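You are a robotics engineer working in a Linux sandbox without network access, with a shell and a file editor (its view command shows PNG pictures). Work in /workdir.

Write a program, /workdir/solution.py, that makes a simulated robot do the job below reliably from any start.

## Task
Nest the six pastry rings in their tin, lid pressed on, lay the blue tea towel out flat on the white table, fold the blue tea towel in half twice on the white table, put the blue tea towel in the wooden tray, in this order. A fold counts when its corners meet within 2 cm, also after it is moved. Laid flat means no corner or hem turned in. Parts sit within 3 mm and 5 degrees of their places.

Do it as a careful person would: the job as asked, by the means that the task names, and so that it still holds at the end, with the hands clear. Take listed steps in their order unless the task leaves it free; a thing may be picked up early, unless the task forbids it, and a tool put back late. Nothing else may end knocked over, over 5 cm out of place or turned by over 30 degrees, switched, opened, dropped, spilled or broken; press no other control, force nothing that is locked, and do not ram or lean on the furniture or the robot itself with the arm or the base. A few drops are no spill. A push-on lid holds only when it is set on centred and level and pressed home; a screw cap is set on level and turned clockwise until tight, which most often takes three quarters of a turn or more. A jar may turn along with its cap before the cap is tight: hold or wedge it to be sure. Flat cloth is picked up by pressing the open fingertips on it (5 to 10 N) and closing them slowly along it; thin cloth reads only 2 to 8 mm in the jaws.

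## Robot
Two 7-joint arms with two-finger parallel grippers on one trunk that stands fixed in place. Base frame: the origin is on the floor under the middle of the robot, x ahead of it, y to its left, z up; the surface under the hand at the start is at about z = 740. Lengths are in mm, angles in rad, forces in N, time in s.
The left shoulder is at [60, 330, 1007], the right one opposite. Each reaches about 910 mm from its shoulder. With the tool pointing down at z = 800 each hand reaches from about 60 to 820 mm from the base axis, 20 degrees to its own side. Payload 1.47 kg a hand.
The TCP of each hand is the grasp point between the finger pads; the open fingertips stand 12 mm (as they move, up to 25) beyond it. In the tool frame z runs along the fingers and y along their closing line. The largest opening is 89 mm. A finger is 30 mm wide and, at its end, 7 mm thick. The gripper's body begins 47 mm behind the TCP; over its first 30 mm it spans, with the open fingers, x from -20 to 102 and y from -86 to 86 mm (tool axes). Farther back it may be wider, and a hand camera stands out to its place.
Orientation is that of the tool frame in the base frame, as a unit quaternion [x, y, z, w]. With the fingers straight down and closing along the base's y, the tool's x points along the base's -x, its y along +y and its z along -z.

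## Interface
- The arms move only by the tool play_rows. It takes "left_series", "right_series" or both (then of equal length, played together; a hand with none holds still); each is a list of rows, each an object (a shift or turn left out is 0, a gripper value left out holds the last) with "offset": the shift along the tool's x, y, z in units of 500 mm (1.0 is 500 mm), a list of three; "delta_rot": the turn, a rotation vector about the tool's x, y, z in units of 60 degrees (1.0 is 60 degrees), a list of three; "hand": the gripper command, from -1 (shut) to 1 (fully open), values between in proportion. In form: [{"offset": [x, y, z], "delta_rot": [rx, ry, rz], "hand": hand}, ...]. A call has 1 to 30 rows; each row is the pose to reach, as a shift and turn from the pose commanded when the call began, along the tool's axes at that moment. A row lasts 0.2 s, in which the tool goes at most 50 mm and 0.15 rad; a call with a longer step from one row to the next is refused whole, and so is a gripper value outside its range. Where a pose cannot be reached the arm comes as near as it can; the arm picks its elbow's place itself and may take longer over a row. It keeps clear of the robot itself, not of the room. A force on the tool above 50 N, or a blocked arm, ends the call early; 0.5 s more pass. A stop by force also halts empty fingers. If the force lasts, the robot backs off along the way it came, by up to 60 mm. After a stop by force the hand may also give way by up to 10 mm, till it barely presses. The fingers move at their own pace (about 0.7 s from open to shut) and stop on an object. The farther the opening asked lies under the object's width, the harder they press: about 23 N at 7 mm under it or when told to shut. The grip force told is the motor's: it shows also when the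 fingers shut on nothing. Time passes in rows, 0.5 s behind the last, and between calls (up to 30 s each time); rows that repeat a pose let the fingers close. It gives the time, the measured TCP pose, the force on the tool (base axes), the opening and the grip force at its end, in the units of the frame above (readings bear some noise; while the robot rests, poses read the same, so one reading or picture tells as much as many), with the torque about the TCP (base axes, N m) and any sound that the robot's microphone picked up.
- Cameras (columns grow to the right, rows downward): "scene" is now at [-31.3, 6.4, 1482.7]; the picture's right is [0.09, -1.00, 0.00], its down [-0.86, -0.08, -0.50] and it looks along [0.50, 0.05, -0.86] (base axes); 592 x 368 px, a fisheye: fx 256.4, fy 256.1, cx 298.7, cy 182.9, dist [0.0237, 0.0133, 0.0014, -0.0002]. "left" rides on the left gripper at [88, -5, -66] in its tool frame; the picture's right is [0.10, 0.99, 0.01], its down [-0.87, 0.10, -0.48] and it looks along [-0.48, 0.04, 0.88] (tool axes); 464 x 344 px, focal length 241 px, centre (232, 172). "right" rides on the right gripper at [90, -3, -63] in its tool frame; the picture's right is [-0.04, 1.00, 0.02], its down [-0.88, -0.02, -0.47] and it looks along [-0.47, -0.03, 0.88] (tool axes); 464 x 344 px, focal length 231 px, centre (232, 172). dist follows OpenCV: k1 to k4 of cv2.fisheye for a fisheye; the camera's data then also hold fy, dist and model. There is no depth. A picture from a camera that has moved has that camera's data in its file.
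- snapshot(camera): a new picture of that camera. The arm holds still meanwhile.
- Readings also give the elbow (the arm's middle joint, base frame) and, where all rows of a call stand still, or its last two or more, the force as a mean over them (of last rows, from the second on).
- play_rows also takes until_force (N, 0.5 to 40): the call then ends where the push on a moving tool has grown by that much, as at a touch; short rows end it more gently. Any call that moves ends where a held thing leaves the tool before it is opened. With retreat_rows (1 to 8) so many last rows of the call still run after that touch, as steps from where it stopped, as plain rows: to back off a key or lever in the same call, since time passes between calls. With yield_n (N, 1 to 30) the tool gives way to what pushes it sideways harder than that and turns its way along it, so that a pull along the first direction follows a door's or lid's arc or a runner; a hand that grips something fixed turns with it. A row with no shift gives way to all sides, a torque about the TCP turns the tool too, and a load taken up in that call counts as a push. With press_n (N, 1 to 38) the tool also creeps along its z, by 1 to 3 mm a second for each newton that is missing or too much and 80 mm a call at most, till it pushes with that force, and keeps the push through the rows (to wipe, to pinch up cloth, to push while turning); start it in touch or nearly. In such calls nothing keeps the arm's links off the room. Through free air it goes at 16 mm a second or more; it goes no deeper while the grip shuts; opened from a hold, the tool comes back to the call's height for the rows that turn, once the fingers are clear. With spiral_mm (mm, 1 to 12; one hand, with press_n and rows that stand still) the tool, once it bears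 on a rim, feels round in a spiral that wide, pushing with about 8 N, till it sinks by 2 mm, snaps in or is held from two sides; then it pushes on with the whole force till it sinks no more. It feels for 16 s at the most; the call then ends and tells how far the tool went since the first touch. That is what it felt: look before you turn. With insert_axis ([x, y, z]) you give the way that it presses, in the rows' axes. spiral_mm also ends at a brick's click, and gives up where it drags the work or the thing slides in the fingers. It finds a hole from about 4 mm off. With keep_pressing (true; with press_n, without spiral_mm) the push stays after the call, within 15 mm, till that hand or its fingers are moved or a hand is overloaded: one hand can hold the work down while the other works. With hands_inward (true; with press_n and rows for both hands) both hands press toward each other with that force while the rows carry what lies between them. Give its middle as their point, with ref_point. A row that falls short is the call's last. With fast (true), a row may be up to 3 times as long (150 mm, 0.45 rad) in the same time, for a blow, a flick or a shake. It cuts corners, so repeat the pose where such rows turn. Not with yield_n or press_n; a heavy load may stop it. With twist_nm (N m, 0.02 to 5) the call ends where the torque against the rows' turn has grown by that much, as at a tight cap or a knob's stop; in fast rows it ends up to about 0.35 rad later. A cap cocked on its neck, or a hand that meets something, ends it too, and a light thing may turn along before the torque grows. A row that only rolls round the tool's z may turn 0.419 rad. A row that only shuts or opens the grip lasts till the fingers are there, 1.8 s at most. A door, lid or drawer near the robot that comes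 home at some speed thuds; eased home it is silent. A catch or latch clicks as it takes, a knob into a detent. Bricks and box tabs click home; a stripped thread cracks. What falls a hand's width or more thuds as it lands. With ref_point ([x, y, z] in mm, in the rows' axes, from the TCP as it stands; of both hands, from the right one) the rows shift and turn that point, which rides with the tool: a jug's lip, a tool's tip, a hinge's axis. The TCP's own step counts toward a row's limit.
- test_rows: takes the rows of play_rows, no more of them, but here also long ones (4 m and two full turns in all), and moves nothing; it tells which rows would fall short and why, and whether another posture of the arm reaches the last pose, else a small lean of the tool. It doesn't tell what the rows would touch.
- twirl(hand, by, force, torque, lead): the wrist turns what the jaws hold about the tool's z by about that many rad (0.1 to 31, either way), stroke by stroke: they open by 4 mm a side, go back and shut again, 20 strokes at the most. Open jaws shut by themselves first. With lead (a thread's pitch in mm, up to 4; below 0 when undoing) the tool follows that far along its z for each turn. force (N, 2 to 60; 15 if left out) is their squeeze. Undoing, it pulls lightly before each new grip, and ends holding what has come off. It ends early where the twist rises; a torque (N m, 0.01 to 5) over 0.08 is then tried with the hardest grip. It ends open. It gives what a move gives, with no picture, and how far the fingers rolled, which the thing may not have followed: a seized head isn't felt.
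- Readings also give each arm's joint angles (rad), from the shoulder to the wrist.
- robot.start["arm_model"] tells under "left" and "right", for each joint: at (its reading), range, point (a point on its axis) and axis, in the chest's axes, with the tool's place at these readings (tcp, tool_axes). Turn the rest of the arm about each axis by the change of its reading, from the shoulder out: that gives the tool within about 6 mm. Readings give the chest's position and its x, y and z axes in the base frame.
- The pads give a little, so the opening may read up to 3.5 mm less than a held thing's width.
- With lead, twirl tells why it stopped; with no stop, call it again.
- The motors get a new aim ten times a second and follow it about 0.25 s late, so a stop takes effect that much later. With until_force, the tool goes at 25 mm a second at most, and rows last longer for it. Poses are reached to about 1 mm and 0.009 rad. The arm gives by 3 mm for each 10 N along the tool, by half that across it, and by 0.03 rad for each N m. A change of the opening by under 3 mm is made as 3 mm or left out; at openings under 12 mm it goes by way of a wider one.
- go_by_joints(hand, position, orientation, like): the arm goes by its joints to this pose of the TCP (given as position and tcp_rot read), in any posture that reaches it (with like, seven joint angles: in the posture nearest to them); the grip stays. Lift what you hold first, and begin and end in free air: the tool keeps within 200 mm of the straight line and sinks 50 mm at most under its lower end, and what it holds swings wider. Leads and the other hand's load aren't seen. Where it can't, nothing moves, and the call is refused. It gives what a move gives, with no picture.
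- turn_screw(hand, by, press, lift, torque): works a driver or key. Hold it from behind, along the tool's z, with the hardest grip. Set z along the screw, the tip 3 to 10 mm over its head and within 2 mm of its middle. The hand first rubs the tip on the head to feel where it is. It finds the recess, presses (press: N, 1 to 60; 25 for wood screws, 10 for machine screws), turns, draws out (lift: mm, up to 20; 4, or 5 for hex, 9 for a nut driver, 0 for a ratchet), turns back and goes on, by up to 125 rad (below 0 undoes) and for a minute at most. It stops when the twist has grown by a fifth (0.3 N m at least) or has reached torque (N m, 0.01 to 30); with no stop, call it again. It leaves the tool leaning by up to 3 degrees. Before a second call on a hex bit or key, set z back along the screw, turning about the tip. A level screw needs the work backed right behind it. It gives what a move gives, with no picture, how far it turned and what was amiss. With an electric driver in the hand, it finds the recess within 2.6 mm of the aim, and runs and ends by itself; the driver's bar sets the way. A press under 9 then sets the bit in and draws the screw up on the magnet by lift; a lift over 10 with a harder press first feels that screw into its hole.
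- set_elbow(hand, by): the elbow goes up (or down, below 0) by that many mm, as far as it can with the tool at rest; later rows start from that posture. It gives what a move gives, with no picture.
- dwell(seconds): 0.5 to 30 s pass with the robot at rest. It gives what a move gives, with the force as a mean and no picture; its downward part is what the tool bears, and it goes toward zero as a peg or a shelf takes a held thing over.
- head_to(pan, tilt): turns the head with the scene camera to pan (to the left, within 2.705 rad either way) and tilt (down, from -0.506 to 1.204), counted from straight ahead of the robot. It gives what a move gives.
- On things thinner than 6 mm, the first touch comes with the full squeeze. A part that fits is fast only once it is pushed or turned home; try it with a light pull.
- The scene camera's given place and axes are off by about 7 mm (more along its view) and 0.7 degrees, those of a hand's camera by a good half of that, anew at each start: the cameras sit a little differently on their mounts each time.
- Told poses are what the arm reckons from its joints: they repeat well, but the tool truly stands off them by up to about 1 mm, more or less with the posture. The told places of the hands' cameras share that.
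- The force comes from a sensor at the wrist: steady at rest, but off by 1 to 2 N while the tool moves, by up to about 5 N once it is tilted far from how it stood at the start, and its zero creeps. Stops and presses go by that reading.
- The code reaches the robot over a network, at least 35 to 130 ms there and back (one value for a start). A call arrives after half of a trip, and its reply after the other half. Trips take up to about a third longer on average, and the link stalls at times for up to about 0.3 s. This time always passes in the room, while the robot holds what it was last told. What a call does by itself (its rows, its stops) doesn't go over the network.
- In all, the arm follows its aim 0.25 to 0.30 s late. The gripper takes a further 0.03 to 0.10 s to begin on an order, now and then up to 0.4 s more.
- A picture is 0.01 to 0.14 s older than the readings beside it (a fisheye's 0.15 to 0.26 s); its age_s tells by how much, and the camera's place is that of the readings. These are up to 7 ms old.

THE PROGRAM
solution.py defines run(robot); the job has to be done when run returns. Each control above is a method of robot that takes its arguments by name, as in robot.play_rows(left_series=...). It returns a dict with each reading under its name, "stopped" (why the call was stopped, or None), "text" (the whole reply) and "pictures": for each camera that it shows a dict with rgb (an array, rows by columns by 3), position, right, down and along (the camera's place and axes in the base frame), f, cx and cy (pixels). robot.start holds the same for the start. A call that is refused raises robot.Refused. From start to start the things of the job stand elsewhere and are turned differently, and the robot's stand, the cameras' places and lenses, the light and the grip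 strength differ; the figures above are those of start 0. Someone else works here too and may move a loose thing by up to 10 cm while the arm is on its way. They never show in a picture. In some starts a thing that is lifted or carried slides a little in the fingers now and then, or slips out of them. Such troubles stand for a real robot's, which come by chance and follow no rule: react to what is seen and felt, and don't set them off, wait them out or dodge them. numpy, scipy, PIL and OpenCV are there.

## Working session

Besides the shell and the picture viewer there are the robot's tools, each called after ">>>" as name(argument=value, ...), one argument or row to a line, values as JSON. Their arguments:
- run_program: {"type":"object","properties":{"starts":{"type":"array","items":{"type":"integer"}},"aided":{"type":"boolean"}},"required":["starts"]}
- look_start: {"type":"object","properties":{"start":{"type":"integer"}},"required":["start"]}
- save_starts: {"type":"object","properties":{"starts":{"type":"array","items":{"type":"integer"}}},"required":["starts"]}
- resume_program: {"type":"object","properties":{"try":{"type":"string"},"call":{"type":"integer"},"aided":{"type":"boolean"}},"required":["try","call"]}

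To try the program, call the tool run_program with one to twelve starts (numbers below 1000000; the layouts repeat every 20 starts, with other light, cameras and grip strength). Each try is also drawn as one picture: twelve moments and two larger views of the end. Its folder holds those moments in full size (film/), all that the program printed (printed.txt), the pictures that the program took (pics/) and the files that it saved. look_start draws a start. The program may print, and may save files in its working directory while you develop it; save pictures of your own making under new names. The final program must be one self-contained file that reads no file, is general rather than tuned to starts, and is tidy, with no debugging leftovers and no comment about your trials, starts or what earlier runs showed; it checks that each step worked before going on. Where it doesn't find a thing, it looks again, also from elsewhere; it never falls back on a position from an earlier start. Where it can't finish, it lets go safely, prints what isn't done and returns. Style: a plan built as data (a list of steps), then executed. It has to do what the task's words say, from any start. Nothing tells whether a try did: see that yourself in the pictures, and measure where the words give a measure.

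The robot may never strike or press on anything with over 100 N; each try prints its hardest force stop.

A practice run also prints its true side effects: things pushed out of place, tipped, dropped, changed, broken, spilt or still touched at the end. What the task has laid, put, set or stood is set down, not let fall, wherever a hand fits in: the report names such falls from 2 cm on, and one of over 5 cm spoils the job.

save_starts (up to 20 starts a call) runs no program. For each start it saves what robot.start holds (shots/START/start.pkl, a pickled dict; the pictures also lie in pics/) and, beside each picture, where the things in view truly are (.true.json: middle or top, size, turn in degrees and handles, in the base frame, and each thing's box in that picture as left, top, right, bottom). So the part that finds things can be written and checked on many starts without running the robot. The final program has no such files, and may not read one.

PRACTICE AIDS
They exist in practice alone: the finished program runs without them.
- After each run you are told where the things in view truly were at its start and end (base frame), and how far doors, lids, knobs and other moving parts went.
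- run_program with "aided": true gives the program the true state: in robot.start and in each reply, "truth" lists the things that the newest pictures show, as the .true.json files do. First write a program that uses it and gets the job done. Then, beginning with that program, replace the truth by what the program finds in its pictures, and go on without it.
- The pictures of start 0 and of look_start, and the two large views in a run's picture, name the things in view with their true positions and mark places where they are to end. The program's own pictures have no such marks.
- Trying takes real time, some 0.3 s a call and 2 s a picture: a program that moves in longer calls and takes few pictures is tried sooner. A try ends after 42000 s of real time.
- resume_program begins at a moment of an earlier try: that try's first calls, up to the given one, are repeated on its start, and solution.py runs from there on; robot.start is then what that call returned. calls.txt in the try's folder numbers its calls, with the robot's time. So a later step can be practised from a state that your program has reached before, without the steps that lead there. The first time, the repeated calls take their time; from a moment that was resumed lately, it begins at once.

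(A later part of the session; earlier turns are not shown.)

View /workdir/view/ov0.png

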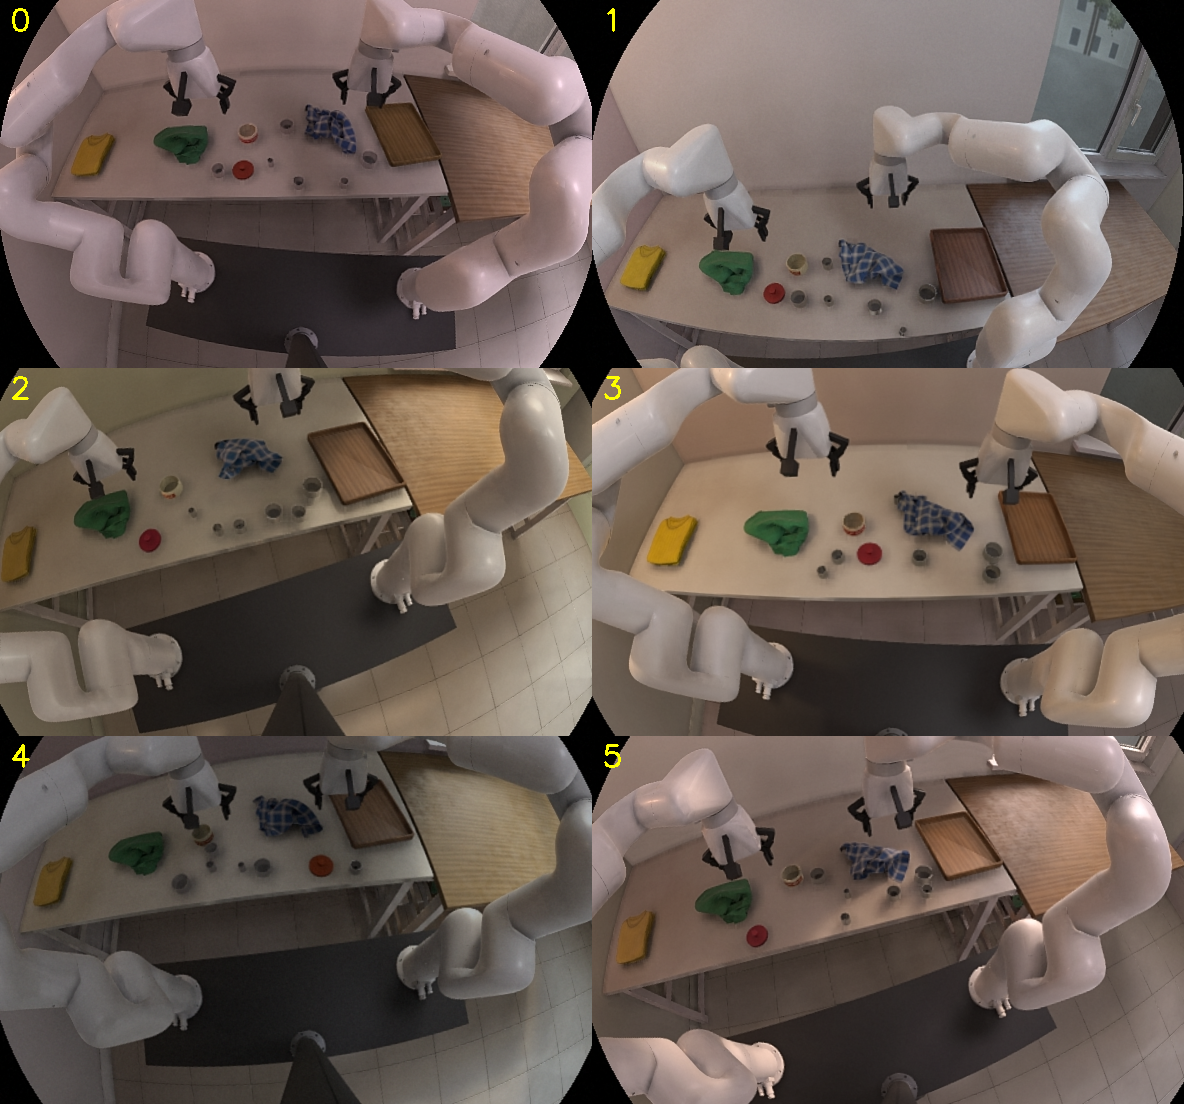

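View /workdir/view/ov6.png

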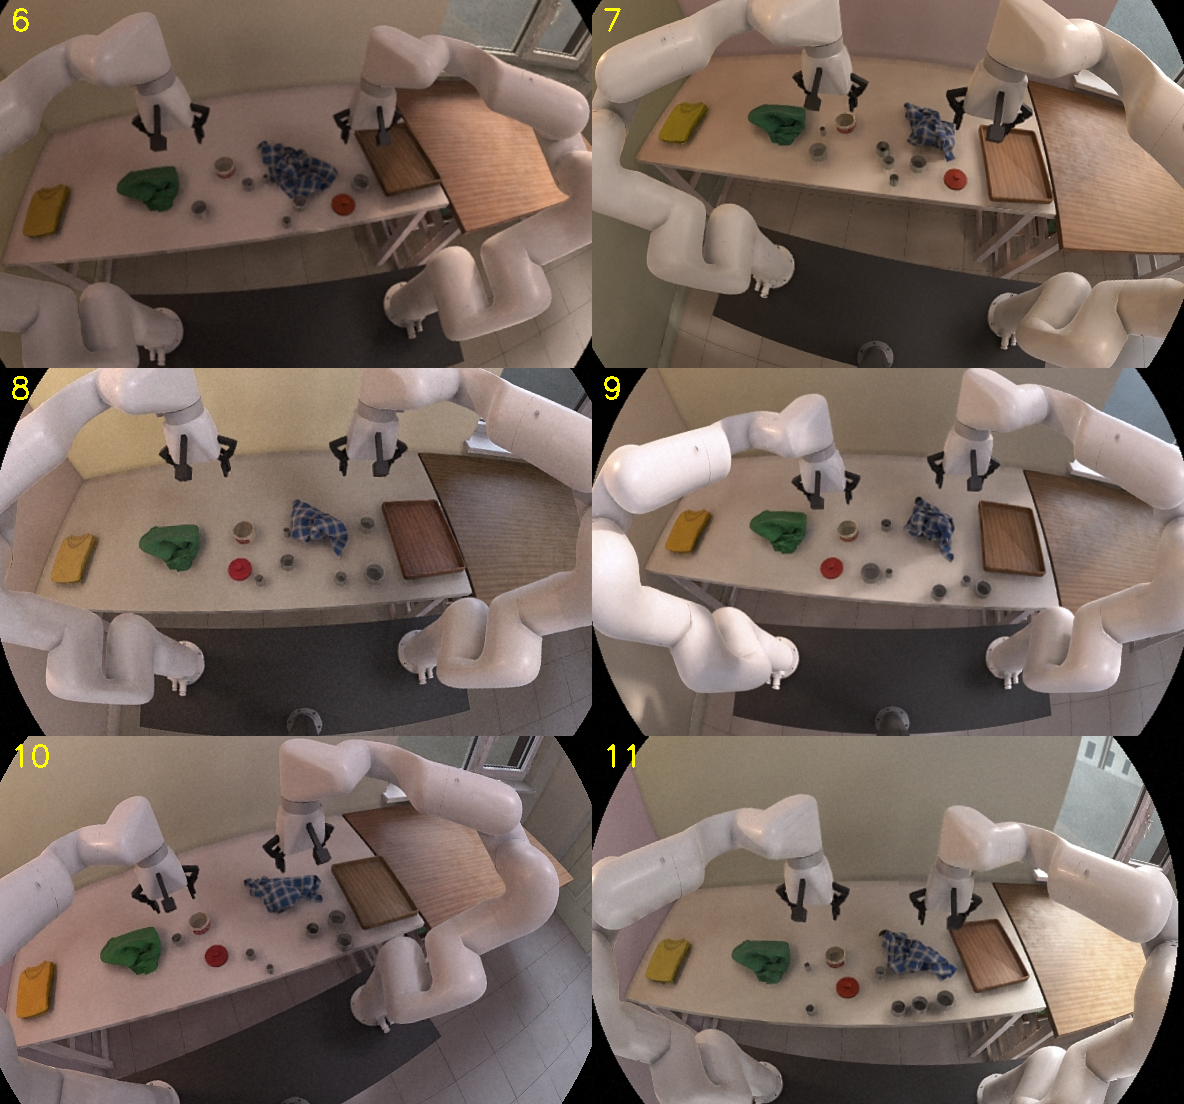

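View /workdir/view/ov12.png

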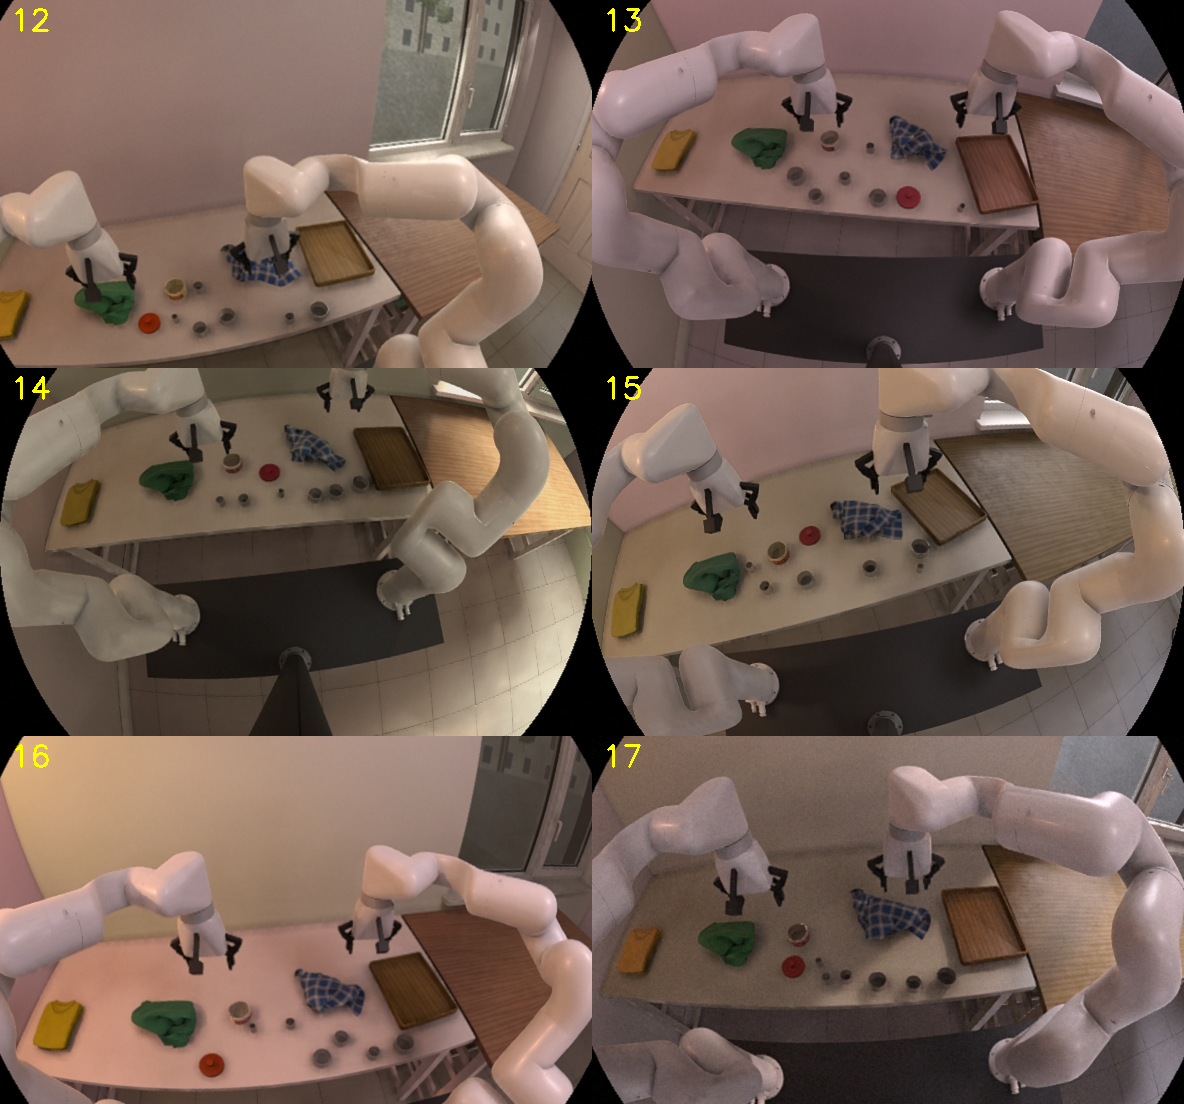

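```bash
cd /workdir; cat > dev/mont.py <<'E'
import sys, cv2, numpy as np
# usage: mont.py out scale cols files...
out,sc,cols=sys.argv[1],float(sys.argv[2]),int(sys.argv[3])
ims=[]
for f in sys.argv[4:]:
    im=cv2.imread(f); im=cv2.resize(im,None,fx=sc,fy=sc,interpolation=cv2.INTER_CUBIC if sc>1 else cv2.INTER_AREA)
    cv2.putText(im,f.split('/')[-1][:-4],(4,14),0,0.45,(0,255,255),1); ims.append(im)
H=max(i.shape[0] for i in ims);W=max(i.shape[1] for i in ims)
ims=[cv2.copyMakeBorder(i,0,H-i.shape[0],0,W-i.shape[1],0) for i in ims]
while len(ims)%cols: ims.append(np.zeros_like(ims[0]))
cv2.imwrite(out,np.vstack([np.hstack(ims[j:j+cols]) for j in range(0,len(ims),cols)]))
E
python3 dev/mont.py view/a.png 2 2 shots/{4,14}/pics/000_{left,right}.png; python3 - <<'E'
import json,numpy as np
for i in range(20):
    th={}
    for c in ('scene','left','right'):
        for t in json.load(open(f'/workdir/shots/{i}/pics/000_{c}.true.json'))['things']: th[t['name']]=t
    if 'white table' not in th: continue
    T=th['white table']; a=np.radians(T['yaw']+90); R=np.array([[np.cos(a),np.sin(a)],[-np.sin(a),np.cos(a)]])
    f=lambda p:(R@(np.array(p[:2])-T['top'][:2])).round().tolist()
    print(i,'tin',f(th['ring tin']['centre']),'towel',f(th['blue tea towel']['centre']),'tray',f(th['linen tray']['top']),th['linen tray']['yaw']-T['yaw'],'shirt',f(th['green t-shirt']['centre']), th['blue tea towel']['own_corners'])
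E
```

```text
0 tin [-92.0, -97.0] towel [-60.0, -404.0] tray [-78.0, -705.0] 9.0 shirt [-109.0, 181.0] [[736.0, 48.0, 741.0], [753.0, -44.0, 741.0], [528.0, -127.0, 741.0], [679.0, -43.0, 780.0]]
1 tin [-87.0, -108.0] towel [-87.0, -352.0] tray [-106.0, -704.0] -2.0 shirt [-109.0, 181.0] [[562.0, 70.0, 749.0], [576.0, -19.0, 748.0], [366.0, -115.0, 748.0], [527.0, 20.0, 790.0]]
2 tin [-93.0, -96.0] towel [-42.0, -349.0] tray [-147.0, -704.0] 5.0 shirt [-108.0, 181.0] [[682.0, 31.0, 740.0], [683.0, -52.0, 749.0], [509.0, -133.0, 736.0], [683.0, -56.0, 748.0]]
3 tin [-102.0, -89.0] towel [-76.0, -335.0] tray [-109.0, -715.0] -1.0 shirt [-109.0, 181.0] [[654.0, 28.0, 736.0], [672.0, -65.0, 748.0], [457.0, -170.0, 736.0], [617.0, -34.0, 781.0]]
5 tin [-90.0, -98.0] towel [-104.0, -382.0] tray [-106.0, -704.0] 2.0 shirt [-108.0, 181.0] [[694.0, -71.0, 738.0], [698.0, -166.0, 738.0], [481.0, -225.0, 738.0], [682.0, -138.0, 770.0]]
6 tin [-82.0, -103.0] towel [-110.0, -331.0] tray [-125.0, -711.0] 4.0 shirt [-110.0, 180.0] [[662.0, 38.0, 746.0], [672.0, -48.0, 750.0], [463.0, -189.0, 740.0], [492.0, -92.0, 765.0]]
7 tin [-99.0, -90.0] towel [-72.0, -386.0] tray [-169.0, -692.0] 4.0 shirt [-110.0, 179.0] [[717.0, 69.0, 738.0], [748.0, -14.0, 743.0], [527.0, -114.0, 738.0], [668.0, 11.0, 780.0]]
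8 tin [-87.0, -95.0] towel [-67.0, -331.0] tray [-125.0, -699.0] 3.0 shirt [-110.0, 180.0] [[614.0, 8.0, 740.0], [578.0, -75.0, 742.0], [382.0, -146.0, 735.0], [582.0, -14.0, 783.0]]
9 tin [-111.0, -96.0] towel [-57.0, -380.0] tray [-76.0, -678.0] -2.0 shirt [-110.0, 180.0] [[640.0, -86.0, 738.0], [617.0, -177.0, 737.0], [383.0, -193.0, 737.0], [574.0, -164.0, 752.0]]
10 tin [-90.0, -89.0] towel [-48.0, -396.0] tray [-154.0, -718.0] -3.0 shirt [-110.0, 180.0] [[648.0, -175.0, 740.0], [645.0, -254.0, 767.0], [447.0, -386.0, 742.0], [611.0, -255.0, 777.0]]
11 tin [-108.0, -105.0] towel [-96.0, -367.0] tray [-102.0, -660.0] 7.0 shirt [-109.0, 181.0] [[629.0, 32.0, 743.0], [657.0, -62.0, 742.0], [446.0, -185.0, 742.0], [561.0, -93.0, 800.0]]
12 tin [-109.0, -95.0] towel [-53.0, -391.0] tray [-78.0, -687.0] -5.0 shirt [-109.0, 181.0] [[739.0, -103.0, 767.0], [744.0, -202.0, 747.0], [547.0, -325.0, 747.0], [575.0, -144.0, 773.0]]
13 tin [-87.0, -105.0] towel [-58.0, -390.0] tray [-152.0, -691.0] 13.0 shirt [-108.0, 181.0] [[648.0, -17.0, 741.0], [668.0, -96.0, 741.0], [456.0, -151.0, 741.0], [653.0, -42.0, 798.0]]
14 tin [-87.0, -92.0] towel [-31.0, -379.0] tray [-84.0, -697.0] 5.0 shirt [-110.0, 179.0] [[736.0, -59.0, 743.0], [730.0, -157.0, 748.0], [519.0, -228.0, 743.0], [692.0, -119.0, 793.0]]
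15 tin [-100.0, -90.0] towel [-48.0, -389.0] tray [-54.0, -674.0] 15.0 shirt [-110.0, 180.0] [[619.0, 41.0, 750.0], [642.0, -49.0, 752.0], [440.0, -174.0, 750.0], [608.0, -10.0, 805.0]]
16 tin [-102.0, -87.0] towel [-51.0, -377.0] tray [-93.0, -687.0] 3.0 shirt [-109.0, 180.0] [[672.0, -34.0, 732.0], [681.0, -128.0, 731.0], [477.0, -227.0, 731.0], [640.0, -70.0, 792.0]]
17 tin [-109.0, -98.0] towel [-42.0, -378.0] tray [-100.0, -709.0] 2.0 shirt [-109.0, 181.0] [[684.0, 87.0, 757.0], [681.0, 0.0, 734.0], [485.0, -156.0, 734.0], [623.0, 24.0, 785.0]]
18 tin [-107.0, -106.0] towel [-100.0, -383.0] tray [-142.0, -709.0] 1.0 shirt [-110.0, 180.0] [[584.0, 110.0, 737.0], [604.0, 17.0, 737.0], [400.0, -78.0, 737.0], [583.0, 41.0, 769.0]]
19 tin [-109.0, -97.0] towel [-101.0, -383.0] tray [-171.0, -689.0] -4.0 shirt [-110.0, 181.0] [[624.0, -8.0, 750.0], [639.0, -102.0, 750.0], [429.0, -186.0, 750.0], [619.0, -77.0, 782.0]]
```

View /workdir/view/a.png

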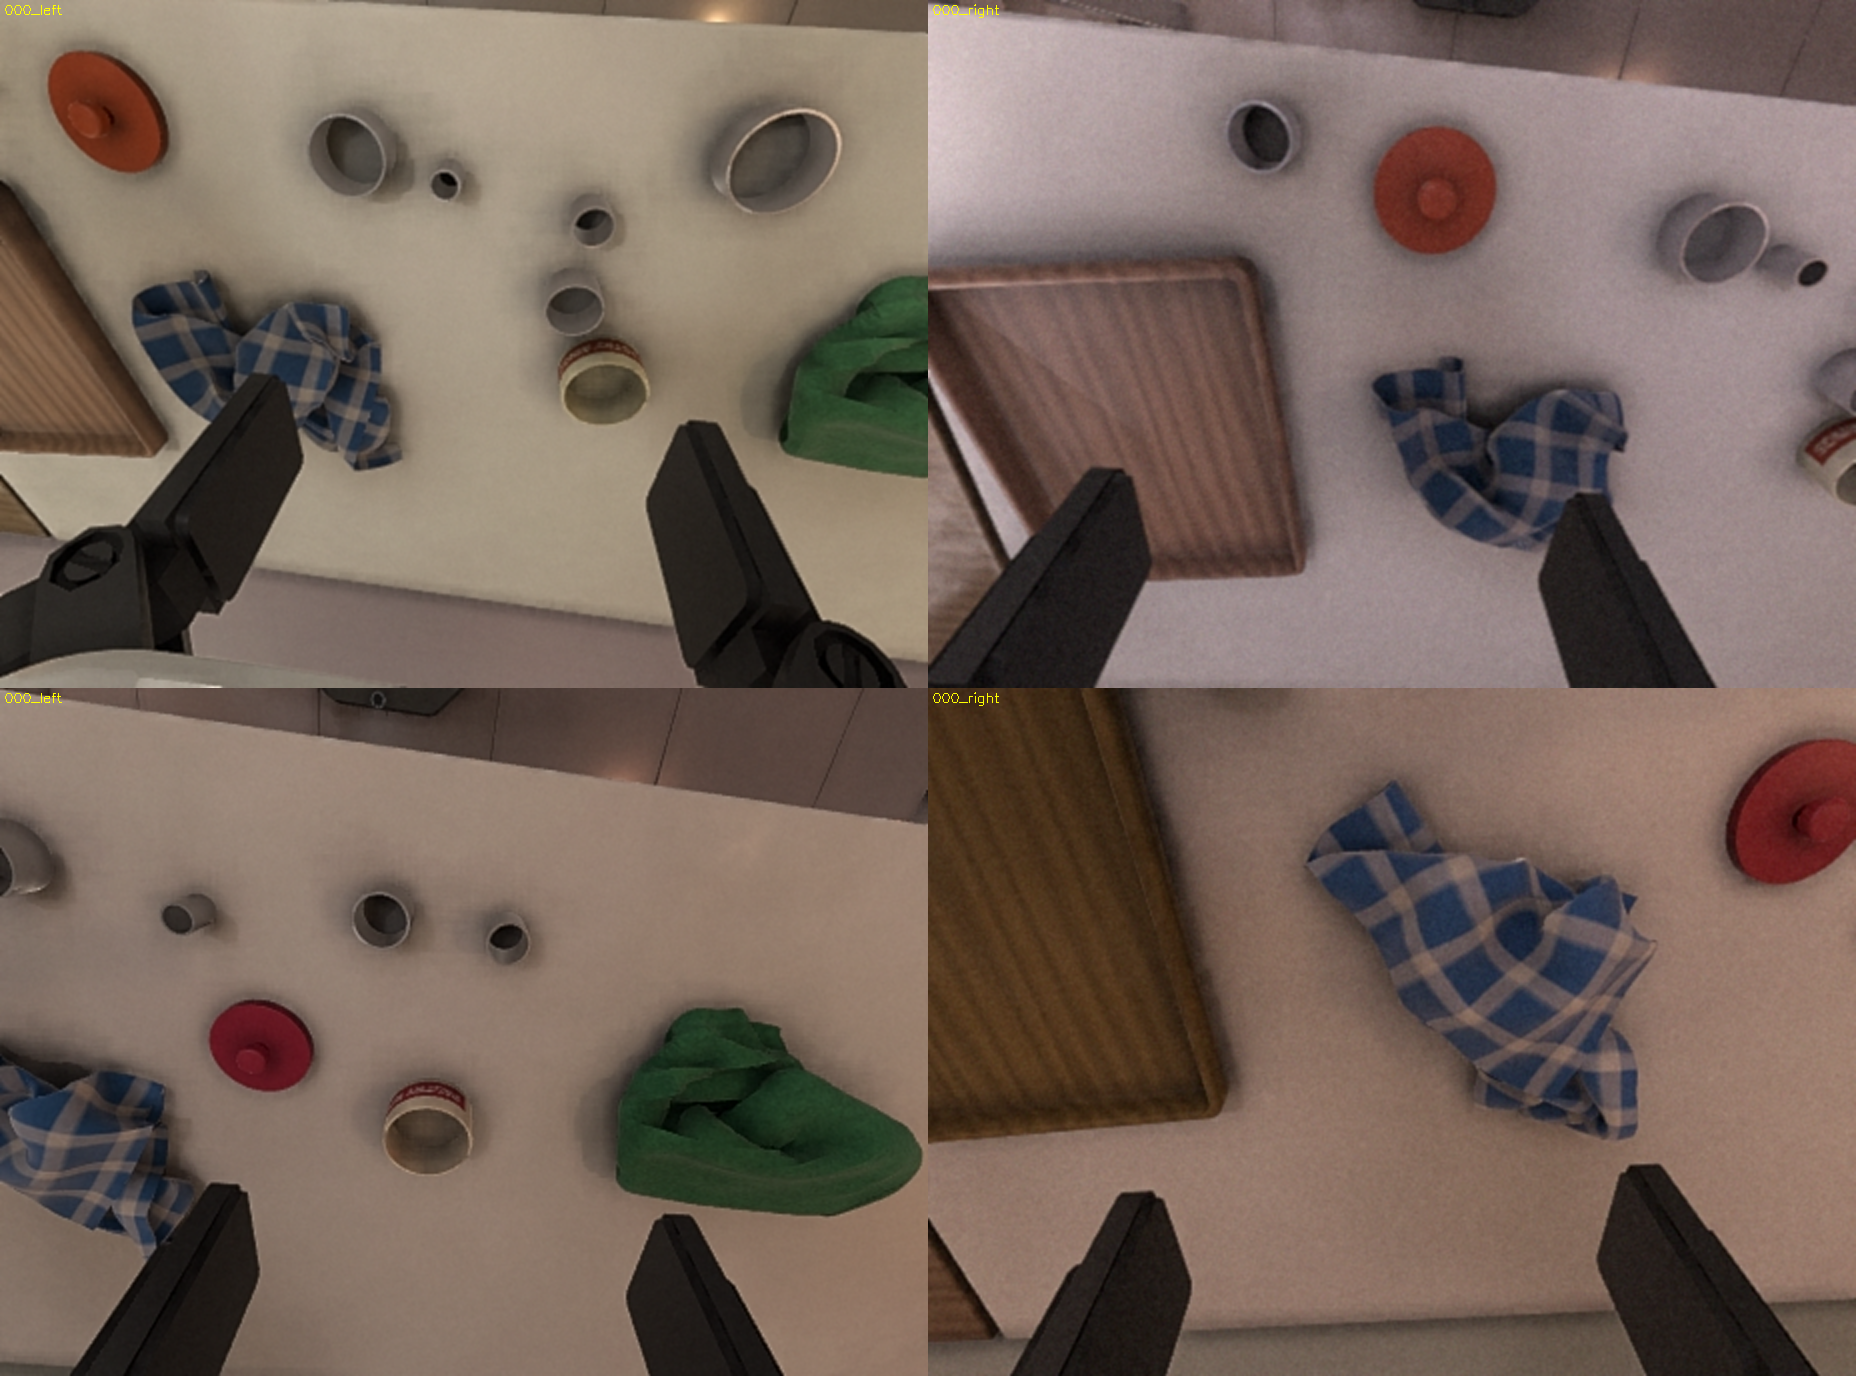

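```bash
cd /workdir; cat > dev/base0.py <<'E'
import time, pickle
import numpy as np, cv2
from scipy.spatial.transform import Rotation as Rot

def down(yaw=0.0):
    return Rot.from_euler('z', yaw).as_matrix() @ np.diag([-1.0, 1.0, -1.0])

class Rig:
    def __init__(s, robot):
        s.robot = robot; s.now = robot.start; s.n = 0; s.truth = {}; s.t0=time.time()
        s.take(robot.start)
    def take(s, r):
        if 'left_position' in r: s.now = r
        for t in (r.get('truth') or []): s.truth[t['name']] = t
        return r
    def pos(s, h): return np.array(s.now[h + '_position'], float)
    def rot(s, h): return Rot.from_quat(s.now[h + '_tcp_rot']).as_matrix()
    def force(s, h): return np.array(s.now[h + '_contact_force'], float)
    def width(s, h): return s.now[h + '_gripper_width']
    def snap(s, cam, tag=''):
        r = s.take(s.robot.snapshot(camera=cam))
        p = r['pictures'][cam]
        s.n += 1
        pickle.dump(dict(pic=p, truth=r.get('truth'), now={k: v for k, v in s.now.items() if k not in ('pictures',)}), open(f'snap_{s.n:03d}_{cam}_{tag}.pkl', 'wb'))
        return p
    def rows(s, h, poses, grip=None):
        p0, R0 = s.pos(h), s.rot(h)
        out = []
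        for p, R in poses:
            row = dict(offset=(R0.T @ (p - p0) / 500).tolist(), delta_rot=(Rot.from_matrix(R0.T @ R).as_rotvec() / (np.pi / 3)).tolist())
            if grip is not None: row['hand'] = float(np.clip(grip / 44.5 - 1, -1, 1))
            out.append(row)
        return out
    def move(s, goals, step=45, turn=0.14, hold=0, grip=None, **kw):
        n = 1; G = {}
        for h, (p, R) in goals.items():
            p0, R0 = s.pos(h), s.rot(h)
            p = p0 if p is None else np.array(p, float); R = R0 if R is None else R
            v = Rot.from_matrix(R0.T @ R).as_rotvec()
            n = max(n, int(np.ceil(np.linalg.norm(p - p0) / step)), int(np.ceil(np.linalg.norm(v) / turn)))
            G[h] = p0, R0, p, v
        P = {h: [(p0 + (p - p0) * min(1, k / n), R0 @ Rot.from_rotvec(v * min(1, k / n)).as_matrix()) for k in range(1, n + 1 + hold)] for h, (p0, R0, p, v) in G.items()}
        return s.play(P, grip, **kw)
    def play(s, P, grip=None, **kw):
        n = len(next(iter(P.values())))
        for i in range(0, n, 30):
            t=time.time()
            r = s.take(s.robot.play_rows(**{h + '_series': s.rows(h, P[h][i:i + 30], grip) for h in P}, **kw))
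            print('play', n, kw, 't=%.1f real %.1f' % (r['time'], time.time()-t), r['stopped'], [(h, r[h + '_position'], np.round(P[h][min(n,i+30)-1][0],1).tolist(), r[h + '_contact_force'], r[h + '_gripper_width']) for h in P], list(r.get('pictures') or {}))
            if r['stopped']: break
        return r
    def go(s, h, p=None, R=None, **kw): return s.move({h: (p, R)}, **kw)
    def grip(s, h, w): return s.go(h, grip=w)
E
cat dev/base0.py - > solution.py <<'E'
def run(robot):
    g = Rig(robot)
    print(robot.start.keys()); print(robot.start['truth'])
    r = g.take(robot.head_to(pan=0, tilt=0.9)); print(r['text'], list(r['pictures']))
    t=time.time(); g.snap('scene'); print('snap', time.time()-t, g.now['text'])
    tw = g.truth['blue tea towel']
    c = np.array(tw['own_corners'][2])
    r = g.go('right', [c[0]+10, c[1]+8, 860], down(0), grip=50); print(r['text'])
    g.snap('right')
    r = g.go('right', [c[0]+10, c[1]+8, 790], down(0))
    r = g.go('right', [c[0]+10, c[1]+8, 740], down(0), step=5, until_force=6); print(r['text'])
    g.snap('right')
    rows=[dict(hand=float(w/44.5-1)) for w in np.linspace(45,0,10)]+[dict(hand=-1)]*2
    r = g.take(robot.play_rows(right_series=rows, press_n=7)); print(r['text'])
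    g.snap('right')
    g.go('left', [400, 350, 1000], down(0))
    g.go('right', [550, -60, 950], down(0)); g.snap('scene'); print(g.truth['blue tea towel'])
    r=g.go('right', [520, -60, 1350], down(0)); print(r['text'])
    g.take(robot.head_to(pan=0, tilt=0.7))
    g.snap('scene'); print(g.truth['blue tea towel'])
    g.snap('right')
    R = Rot.from_euler('x', -1.2).as_matrix() @ down(-np.pi/2)
    g.go('left', [500, 300, 1000], R); g.snap('left')
    t=time.time();g.take(robot.dwell(seconds=3)); print('dwell',time.time()-t)
    g.snap('left');print(g.truth['blue tea towel'])
E
```

```text
(no output)
```

>>> run_program(
  starts=[0],
  aided=true,
)

```text
start 0: the program ran to its end; ended at 28 s after 20 calls; force stops 0; side effects: blue towel is still touched; picture: runs/002_start0/film.png
truly, at the start (base frame, mm): smallest pastry ring middle [458.0, 148.0, 755.0], turned -138.0 degrees; very small pastry ring middle [397.0, -103.0, 755.0], turned -126.0 degrees; small pastry ring middle [386.0, 46.0, 755.0], turned -3.0 degrees; medium pastry ring middle [412.0, 328.0, 755.0], turned 118.0 degrees; large pastry ring middle [631.0, 111.0, 755.0], turned 9.0 degrees; largest pastry ring middle [502.0, -196.0, 755.0], turned -89.0 degrees; tin lid middle [428.0, 243.0, 754.0], turned -159.0 degrees; blue tea towel middle [645.0, -49.0, 764.0], its own corners [[736.0, 48.0, 741.0], [753.0, -44.0, 741.0], [528.0, -127.0, 741.0], [679.0, -43.0, 780.0]], 19% lying open; white table top [662.0, 359.0, 740.0], turned -84.0 degrees; linen tray top [658.0, -350.0, 746.0], turned -75.0 degrees; ring tin middle [581.0, 253.0, 759.0], turned -68.0 degrees; wooden tray middle [658.0, -350.0, 755.0], turned -75.0 degrees; green t-shirt middle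 [535.0, 528.0, 768.0], its own corners (two of the hem, then the upper outer ends) [[592.0, 475.0, 742.0], [501.0, 503.0, 741.0], [592.0, 593.0, 741.0], [580.0, 549.0, 777.0]], the middle of its top edge [569.0, 556.0, 769.0], 22% lying open
truly, at the end (base frame, mm): smallest pastry ring middle [458.0, 148.0, 755.0], turned -138.0 degrees; very small pastry ring middle [397.0, -103.0, 755.0], turned -126.0 degrees; small pastry ring middle [386.0, 46.0, 755.0], turned -3.0 degrees; medium pastry ring middle [412.0, 328.0, 755.0], turned 118.0 degrees; large pastry ring middle [631.0, 111.0, 755.0], turned 9.0 degrees; largest pastry ring middle [502.0, -196.0, 755.0], turned -89.0 degrees; tin lid middle [428.0, 243.0, 754.0], turned -159.0 degrees; blue tea towel middle [552.0, -59.0, 959.0], its own corners [[493.0, -32.0, 741.0], [525.0, -97.0, 751.0], [521.0, -51.0, 1171.0], [474.0, -100.0, 1027.0]], 7% lying open; white table top [662.0, 359.0, 740.0], turned -84.0 degrees; linen tray top [658.0, -350.0, 746.0], turned -75.0 degrees; ring tin middle [581.0, 253.0, 759.0], turned -68.0 degrees; green t-shirt middle [535.0, 528.0, 768.0], its own corners (two of the hem, then the upper outer ends) [[592.0, 475.0, 742.0], [501.0, 503.0, 741.0], [592.0, 593.0, 741.0], [580.0, 549.0, 777.0]], the middle of its top edge [569.0, 556.0, 769.0], 22% lying open
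sition: [-0.2, -0.1, 1006.9]
chest axes: [[1.0, 0.0, 0.0001], [0.0, 1.0, 0.0], [-0.0001, 0.0, 1.0]]
head pan, tilt: [0.0, 0.901]
play 3 {} t=16.2 real 5.0 None [('left', [399.4, 349.8, 999.8], [400.0, 350.0, 1000.0], [0.1, 0.3, -0.1], 88.9)] []
play 5 {} t=17.9 real 6.3 None [('right', [547.5, -60.3, 945.6], [550.0, -60.0, 950.0], [0.1, 0.1, -0.8], 6.1)] []
{'name': 'blue tea towel', 'centre': [630.0, -35.0, 792.0], 'corners': [[542.0, -91.0, 912.0], [753.0, -44.0, 741.0], [736.0, 48.0, 757.0], [523.0, 28.0, 768.0]], 'top_z': 936.0, 'own_corners': [[736.0, 48.0, 741.0], [753.0, -44.0, 741.0], [539.0, -56.0, 901.0], [569.0, 38.0, 775.0]], 'lies_open': 0.18}
play 10 {} t=20.3 real 8.1 None [('right', [528.4, -60.2, 1213.7], [520.0, -60.0, 1350.0], [-0.1, 0.2, -0.7], 6.1)] []
time: 20.3
left_position: [399.4, 350.0, 999.9]
left_tcp_rot: [0.0, 1.0, 0.0, 0.0]
left_contact_force: [0.1, 0.3, 0.2]
left_wrist_torque: [-0.03, 0.01, -0.02]
left_gripper_width: 88.9
left_grasp_force: 0.1
left_joint angles: [1.276, -0.997, -0.935, 2.325, -0.742, 1.562, -2.492]
left_elbow: [34.0, 561.3, 1192.0]
right_position: [528.4, -60.2, 1213.7]
right_tcp_rot: [0.0, 1.0, 0.0, 0.001]
right_contact_force: [-0.1, 0.2, -0.7]
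right_wrist_torque: [-0.04, -0.01, -0.01]
right_gripper_width: 6.1
right_grasp_force: 5.3
right_joint angles: [0.497, 0.641, 0.106, 0.365, -0.077, 2.138, -2.602]
right_elbow: [248.0, -221.9, 1210.9]
right hand out of reach, approached as far as the arm can: row 7 (row 7: the arm is stretched; short by 16.0 mm and 0.0 rad)
right joints allow a turn about the tool's z of: [5.76, -0.524]
chest position: [-0.1, -0.1, 1006.9]
chest axes: [[1.0, 0.0, 0.0], [0.0, 1.0, 0.0], [0.0, 0.0, 1.0]]
head pan, tilt: [0.0, 0.901]
{'name': 'blue tea towel', 'centre': [552.0, -60.0, 959.0], 'corners': [[471.0, -96.0, 1028.0], [569.0, -109.0, 763.0], [610.0, -24.0, 748.0], [538.0, -7.0, 971.0]], 'top_z': 1204.0, 'own_corners': [[493.0, -32.0, 741.0], [522.0, -98.0, 752.0], [520.0, -51.0, 1171.0], [471.0, -96.0, 1028.0]], 'lies_open': 0.07}
play 14 {} t=24.1 real 7.0 None [('left', [453.5, 321.4, 1001.4], [500.0, 300.0, 1000.0], [0.0, -0.3, 0.0], 88.9)] []
dwell 9.080798387527466
{'name': 'blue tea towel', 'centre': [552.0, -59.0, 959.0], 'corners': [[474.0, -100.0, 1027.0], [582.0, -99.0, 866.0], [612.0, -20.0, 749.0], [533.0, -5.0, 972.0]], 'top_z': 1204.0, 'own_corners': [[493.0, -32.0, 741.0], [525.0, -97.0, 751.0], [521.0, -51.0, 1171.0], [474.0, -100.0, 1027.0]], 'lies_open': 0.07}
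```

```bash
cd /workdir; ls -R runs | head -80; cat runs/002_start0/calls.txt | cut -c1-250; tail -n +3 runs/002_start0/printed.txt | cut -c1-300 | head -150
```

```text
runs:
002_start0

runs/002_start0:
calls.txt
film
film.png
pics
printed.txt
snap_001_scene_.pkl
snap_002_right_.pkl
snap_003_right_.pkl
snap_004_right_.pkl
snap_005_scene_.pkl
snap_006_scene_.pkl
snap_007_right_.pkl
snap_008_left_.pkl
snap_009_left_.pkl
solution.py

runs/002_start0/film:
00_0s.png
01_1s.png
02_1s.png
03_15s.png
04_15s.png
05_18s.png
06_18s.png
07_22s.png
08_22s.png
09_28s.png
10_28s.png
11_28s.png

runs/002_start0/pics:
000_left.json
000_left.png
000_right.json
000_right.png
000_scene.json
000_scene.png
002_scene.json
002_scene.png
004_right.json
004_right.png
007_right.json
007_right.png
010_right.json
010_right.png
013_scene.json
013_scene.png
016_scene.json
016_scene.png
017_right.json
017_right.png
019_left.json
019_left.png
022_left.json
022_left.png
1 1.2 s head_to
2 1.3 s snapshot
3 2.9 s play_rows
4 3.1 s snapshot
5 4.2 s play_rows
6 5.9 s play_rows
7 6.0 s snapshot
8 14.8 s play_rows
9 14.9 s snapshot
10 16.2 s play_rows
11 17.9 s play_rows
12 18.0 s snapshot
13 20.3 s play_rows
14 21.6 s head_to
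15 21.7 s snapshot
16 21.8 s snapshot
17 24.1 s play_rows
18 24.2 s snapshot
19 27.8 s dwell
20 27.9 s snapshot
time: 1.2
left_position: [380.4, 264.0, 1091.3]
left_tcp_rot: [0.0, 1.0, 0.0, 0.0]
left_contact_force: [-0.1, 0.0, -0.1]
left_wrist_torque: [-0.01, -0.01, 0.0]
left_gripper_width: 88.9
left_grasp_force: 0.0
left_joint angles: [1.405, -0.836, -0.744, 2.121, -0.531, 1.688, -2.356]
left_elbow: [63.1, 525.0, 1232.0]
right_position: [483.0, -112.5, 1044.5]
right_tcp_rot: [0.001, 1.0, 0.0, 0.0]
right_contact_force: [0.2, 0.0, 0.1]
right_wrist_torque: [0.0, 0.03, 0.0]
right_gripper_width: 88.9
right_grasp_force: 0.1
right_joint angles: [0.403, -0.014, 0.072, 1.833, 0.002, 1.321, -2.667]
right_elbow: [102.9, -308.0, 1301.1]
chest position: [-0.1, -0.1, 1006.9]
chest axes: [[1.0, 0.0, 0.0], [0.0, 1.0, 0.0], [0.0, 0.0, 1.0]]
head pan, tilt: [0.0, 0.902] []
snap 0.8526096343994141 time: 1.2
left_position: [380.4, 264.0, 1091.3]
left_tcp_rot: [0.0, 1.0, 0.0, 0.0]
left_contact_force: [-0.1, 0.0, -0.1]
left_wrist_torque: [-0.01, -0.01, 0.0]
left_gripper_width: 88.9
left_grasp_force: 0.0
left_joint angles: [1.405, -0.836, -0.744, 2.121, -0.531, 1.688, -2.356]
left_elbow: [63.1, 525.0, 1232.0]
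right_position: [483.0, -112.5, 1044.5]
right_tcp_rot: [0.001, 1.0, 0.0, 0.0]
right_contact_force: [0.2, 0.0, 0.1]
right_wrist_torque: [0.0, 0.03, 0.0]
right_gripper_width: 88.9
right_grasp_force: 0.1
right_joint angles: [0.403, -0.014, 0.072, 1.833, 0.002, 1.321, -2.667]
right_elbow: [102.9, -308.0, 1301.1]
chest position: [-0.1, -0.1, 1006.9]
chest axes: [[1.0, 0.0, 0.0], [0.0, 1.0, 0.0], [0.0, 0.0, 1.0]]
head pan, tilt: [0.0, 0.902]
play 5 {} t=2.9 real 1.1 None [('right', [537.7, -119.2, 860.2], [538.0, -119.0, 860.0], [0.0, 0.3, 0.1], 50.0)] []
time: 2.9
left_position: [380.3, 264.1, 1091.2]
left_tcp_rot: [0.0, 1.0, 0.0, 0.0]
left_contact_force: [0.0, 0.2, 0.1]
left_wrist_torque: [-0.02, 0.0, 0.0]
left_gripper_width: 88.9
left_grasp_force: 0.0
left_joint angles: [1.405, -0.836, -0.744, 2.121, -0.531, 1.686, -2.356]
left_elbow: [63.1, 525.0, 1232.0]
right_position: [537.7, -119.2, 860.2]
right_tcp_rot: [0.0, 1.0, 0.0, -0.001]
right_contact_force: [0.0, 0.3, 0.1]
right_wrist_torque: [-0.04, 0.0, -0.01]
right_gripper_width: 50.0
right_grasp_force: 0.0
right_joint angles: [0.36, 0.298, 0.059, 1.981, -0.023, 0.864, -2.71]
right_elbow: [186.9, -278.9, 1272.0]
right joints allow a turn about the tool's z of: [6.283, -0.349]
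chest position: [-0.1, -0.1, 1006.9]
chest axes: [[1.0, 0.0, 0.0], [0.0, 1.0, 0.0], [0.0, 0.0, 1.0]]
head pan, tilt: [0.0, 0.901]
play 2 {} t=4.2 real 1.4 None [('right', [538.0, -118.6, 789.3], [538.0, -119.0, 790.0], [0.0, 0.1, 0.0], 50.0)] []
play 10 {'until_force': 6} t=5.9 real 4.9 stopped in row 5 (right hand): the force on the tool changed by as much as was asked; the commanded pose now lies on the row's line, as far along as the tool got [('right', [538.8, -118.3, 776.6], [538.0, -119.0, 740.0], [-0.1, 0.0, 0.0], 50.0)] []
time: 5.9
left_position: [380.2, 264.1, 1091.3]
left_tcp_rot: [0.0, 1.0, 0.0, 0.0]
left_contact_force: [-0.1, 0.0, 0.2]
left_wrist_torque: [0.0, 0.0, -0.01]
left_gripper_width: 88.9
left_grasp_force: 0.1
left_joint angles: [1.405, -0.836, -0.744, 2.121, -0.531, 1.688, -2.356]
left_elbow: [63.1, 525.0, 1232.0]
right_position: [538.8, -118.3, 776.6]
right_tcp_rot: [0.001, 1.0, -0.001, 0.003]
right_contact_force: [-0.1, 0.0, 0.0]
right_wrist_torque: [0.0, 0.0, 0.0]
right_gripper_width: 50.0
right_grasp_force: 0.0
right_joint angles: [0.354, 0.456, 0.065, 2.03, -0.052, 0.653, -2.686]
right_elbow: [223.8, -266.0, 1246.9]
right joints allow a turn about the tool's z of: [6.283, -1.047]
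chest position: [-0.2, -0.1, 1006.9]
chest axes: [[1.0, 0.0, 0.0001], [0.0, 1.0, 0.0], [-0.0001, 0.0, 1.0]]
head pan, tilt: [0.0, 0.901]
stopped in row 5 (right hand): the force on the tool changed by as much as was asked; the commanded pose now lies on the row's line, as far along as the tool got
time: 14.8
left_position: [380.2, 264.1, 1091.3]
left_tcp_rot: [0.0, 1.0, 0.0, 0.0]
left_contact_force: [-0.1, 0.1, 0.1]
left_mean force: [0.04, 0.05, 0.14]
left_wrist_torque: [-0.01, -0.01, -0.01]
left_gripper_width: 88.9
left_grasp_force: 0.1
left_joint angles: [1.405, -0.836, -0.744, 2.121, -0.531, 1.688, -2.356]
left_elbow: [63.1, 525.0, 1232.0]
right_position: [540.6, -118.3, 768.2]
right_tcp_rot: [0.0, 1.0, 0.0, 0.004]
right_contact_force: [-0.3, -0.2, 7.3]
right_mean force: [-0.23, -0.28, 6.77]
right_wrist_torque: [-0.07, -0.05, -0.03]
right_gripper_width: 6.5
right_grasp_force: 6.8
right_joint angles: [0.351, 0.476, 0.066, 2.026, -0.058, 0.632, -2.686]
right_elbow: [228.9, -264.0, 1243.1]
right joints allow a turn about the tool's z of: [6.283, -1.047]
chest position: [-0.2, -0.1, 1006.9]
chest axes: [[1.0, 0.0, 0.0001], [0.0, 1.0, 0.0], [-0.0001, 0.0, 1.0]]
head pan, tilt: [0.0, 0.901]
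play 3 {} t=16.2 real 5.0 None [('left', [399.4, 349.8, 999.8], [400.0, 350.0, 1000.0], [0.1, 0.3, -0.1], 88.9)] []
play 5 {} t=17.9 real 6.3 None [('right', [547.5, -60.3, 945.6], [550.0, -60.0, 950.0], [0.1, 0.1, -0.8], 6.1)] []
{'name': 'blue tea towel', 'centre': [630.0, -35.0, 792.0], 'corners': [[542.0, -91.0, 912.0], [753.0, -44.0, 741.0], [736.0, 48.0, 757.0], [523.0, 28.0, 768.0]], 'top_z': 936.0, 'own_corners': [[736.0, 48.0, 741.0], [753.0, -44.0, 741.0], [539.0, -56.0, 901.0], [569.0, 38.0, 775.0]], 'lies_open': 0
play 10 {} t=20.3 real 8.1 None [('right', [528.4, -60.2, 1213.7], [520.0, -60.0, 1350.0], [-0.1, 0.2, -0.7], 6.1)] []
time: 20.3
left_position: [399.4, 350.0, 999.9]
left_tcp_rot: [0.0, 1.0, 0.0, 0.0]
left_contact_force: [0.1, 0.3, 0.2]
left_wrist_torque: [-0.03, 0.01, -0.02]
left_gripper_width: 88.9
left_grasp_force: 0.1
left_joint angles: [1.276, -0.997, -0.935, 2.325, -0.742, 1.562, -2.492]
left_elbow: [34.0, 561.3, 1192.0]
right_position: [528.4, -60.2, 1213.7]
right_tcp_rot: [0.0, 1.0, 0.0, 0.001]
right_contact_force: [-0.1, 0.2, -0.7]
right_wrist_torque: [-0.04, -0.01, -0.01]
right_gripper_width: 6.1
right_grasp_force: 5.3
right_joint angles: [0.497, 0.641, 0.106, 0.365, -0.077, 2.138, -2.602]
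right_elbow: [248.0, -221.9, 1210.9]
right hand out of reach, approached as far as the arm can: row 7 (row 7: the arm is stretched; short by 16.0 mm and 0.0 rad)
right joints allow a turn about the tool's z of: [5.76, -0.524]
chest position: [-0.1, -0.1, 1006.9]
chest axes: [[1.0, 0.0, 0.0], [0.0, 1.0, 0.0], [0.0, 0.0, 1.0]]
head pan, tilt: [0.0, 0.901]
{'name': 'blue tea towel', 'centre': [552.0, -60.0, 959.0], 'corners': [[471.0, -96.0, 1028.0], [569.0, -109.0, 763.0], [610.0, -24.0, 748.0], [538.0, -7.0, 971.0]], 'top_z': 1204.0, 'own_corners': [[493.0, -32.0, 741.0], [522.0, -98.0, 752.0], [520.0, -51.0, 1171.0], [471.0, -96.0, 1028.0]], 'lies_
play 14 {} t=24.1 real 7.0 None [('left', [453.5, 321.4, 1001.4], [500.0, 300.0, 1000.0], [0.0, -0.3, 0.0], 88.9)] []
dwell 9.080798387527466
{'name': 'blue tea towel', 'centre': [552.0, -59.0, 959.0], 'corners': [[474.0, -100.0, 1027.0], [582.0, -99.0, 866.0], [612.0, -20.0, 749.0], [533.0, -5.0, 972.0]], 'top_z': 1204.0, 'own_corners': [[493.0, -32.0, 741.0], [525.0, -97.0, 751.0], [521.0, -51.0, 1171.0], [474.0, -100.0, 1027.0]], 'lies
```

View /workdir/runs/002_start0/film.png

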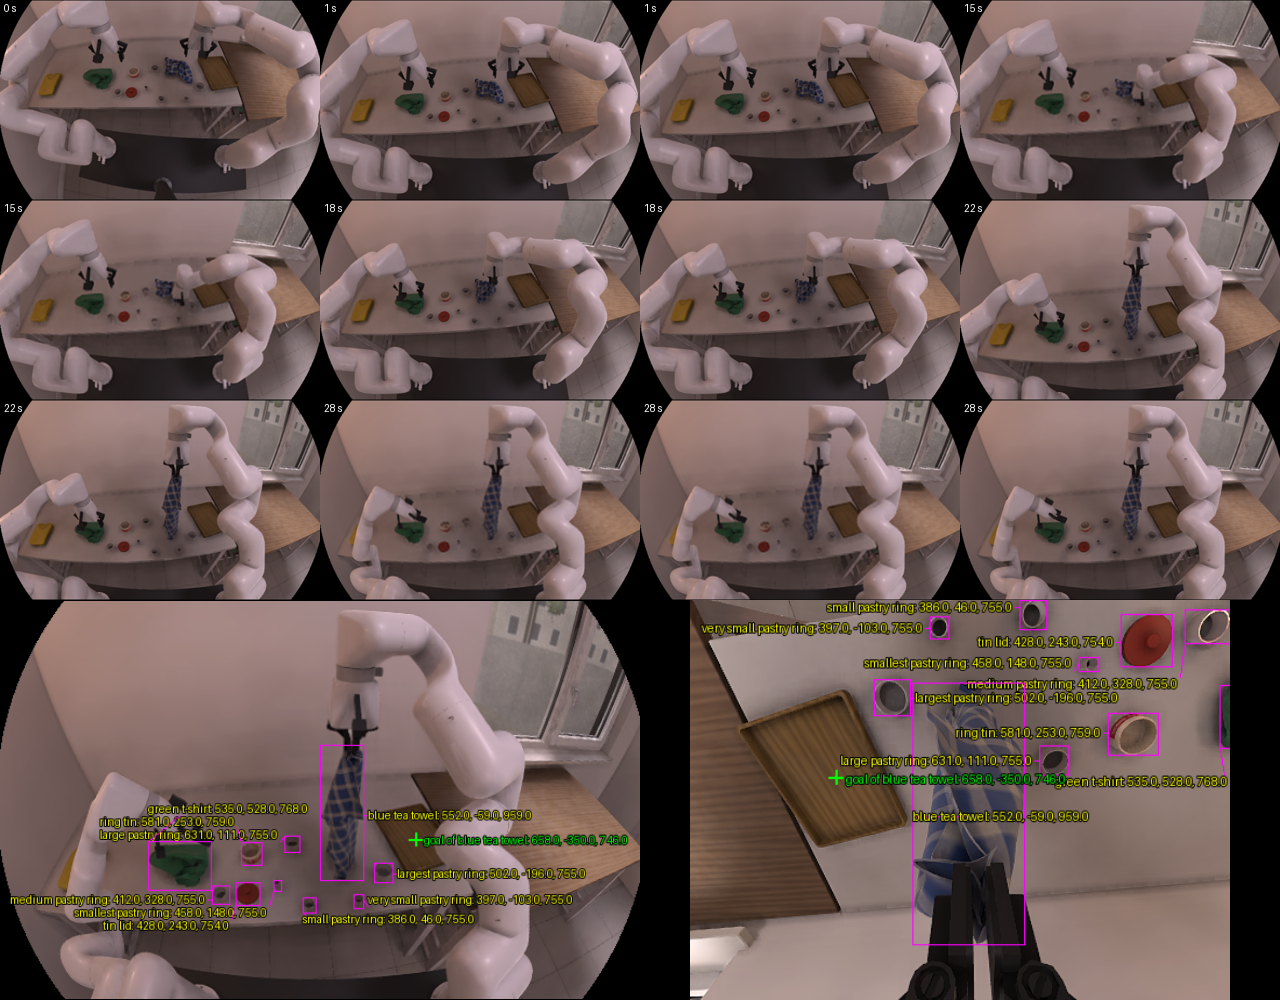

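```bash
cd /workdir; python3 dev/mont.py view/a.png 1.5 3 runs/002_start0/pics/{004_right,007_right,010_right,017_right,022_left}.png
```

```text
(no output)
```

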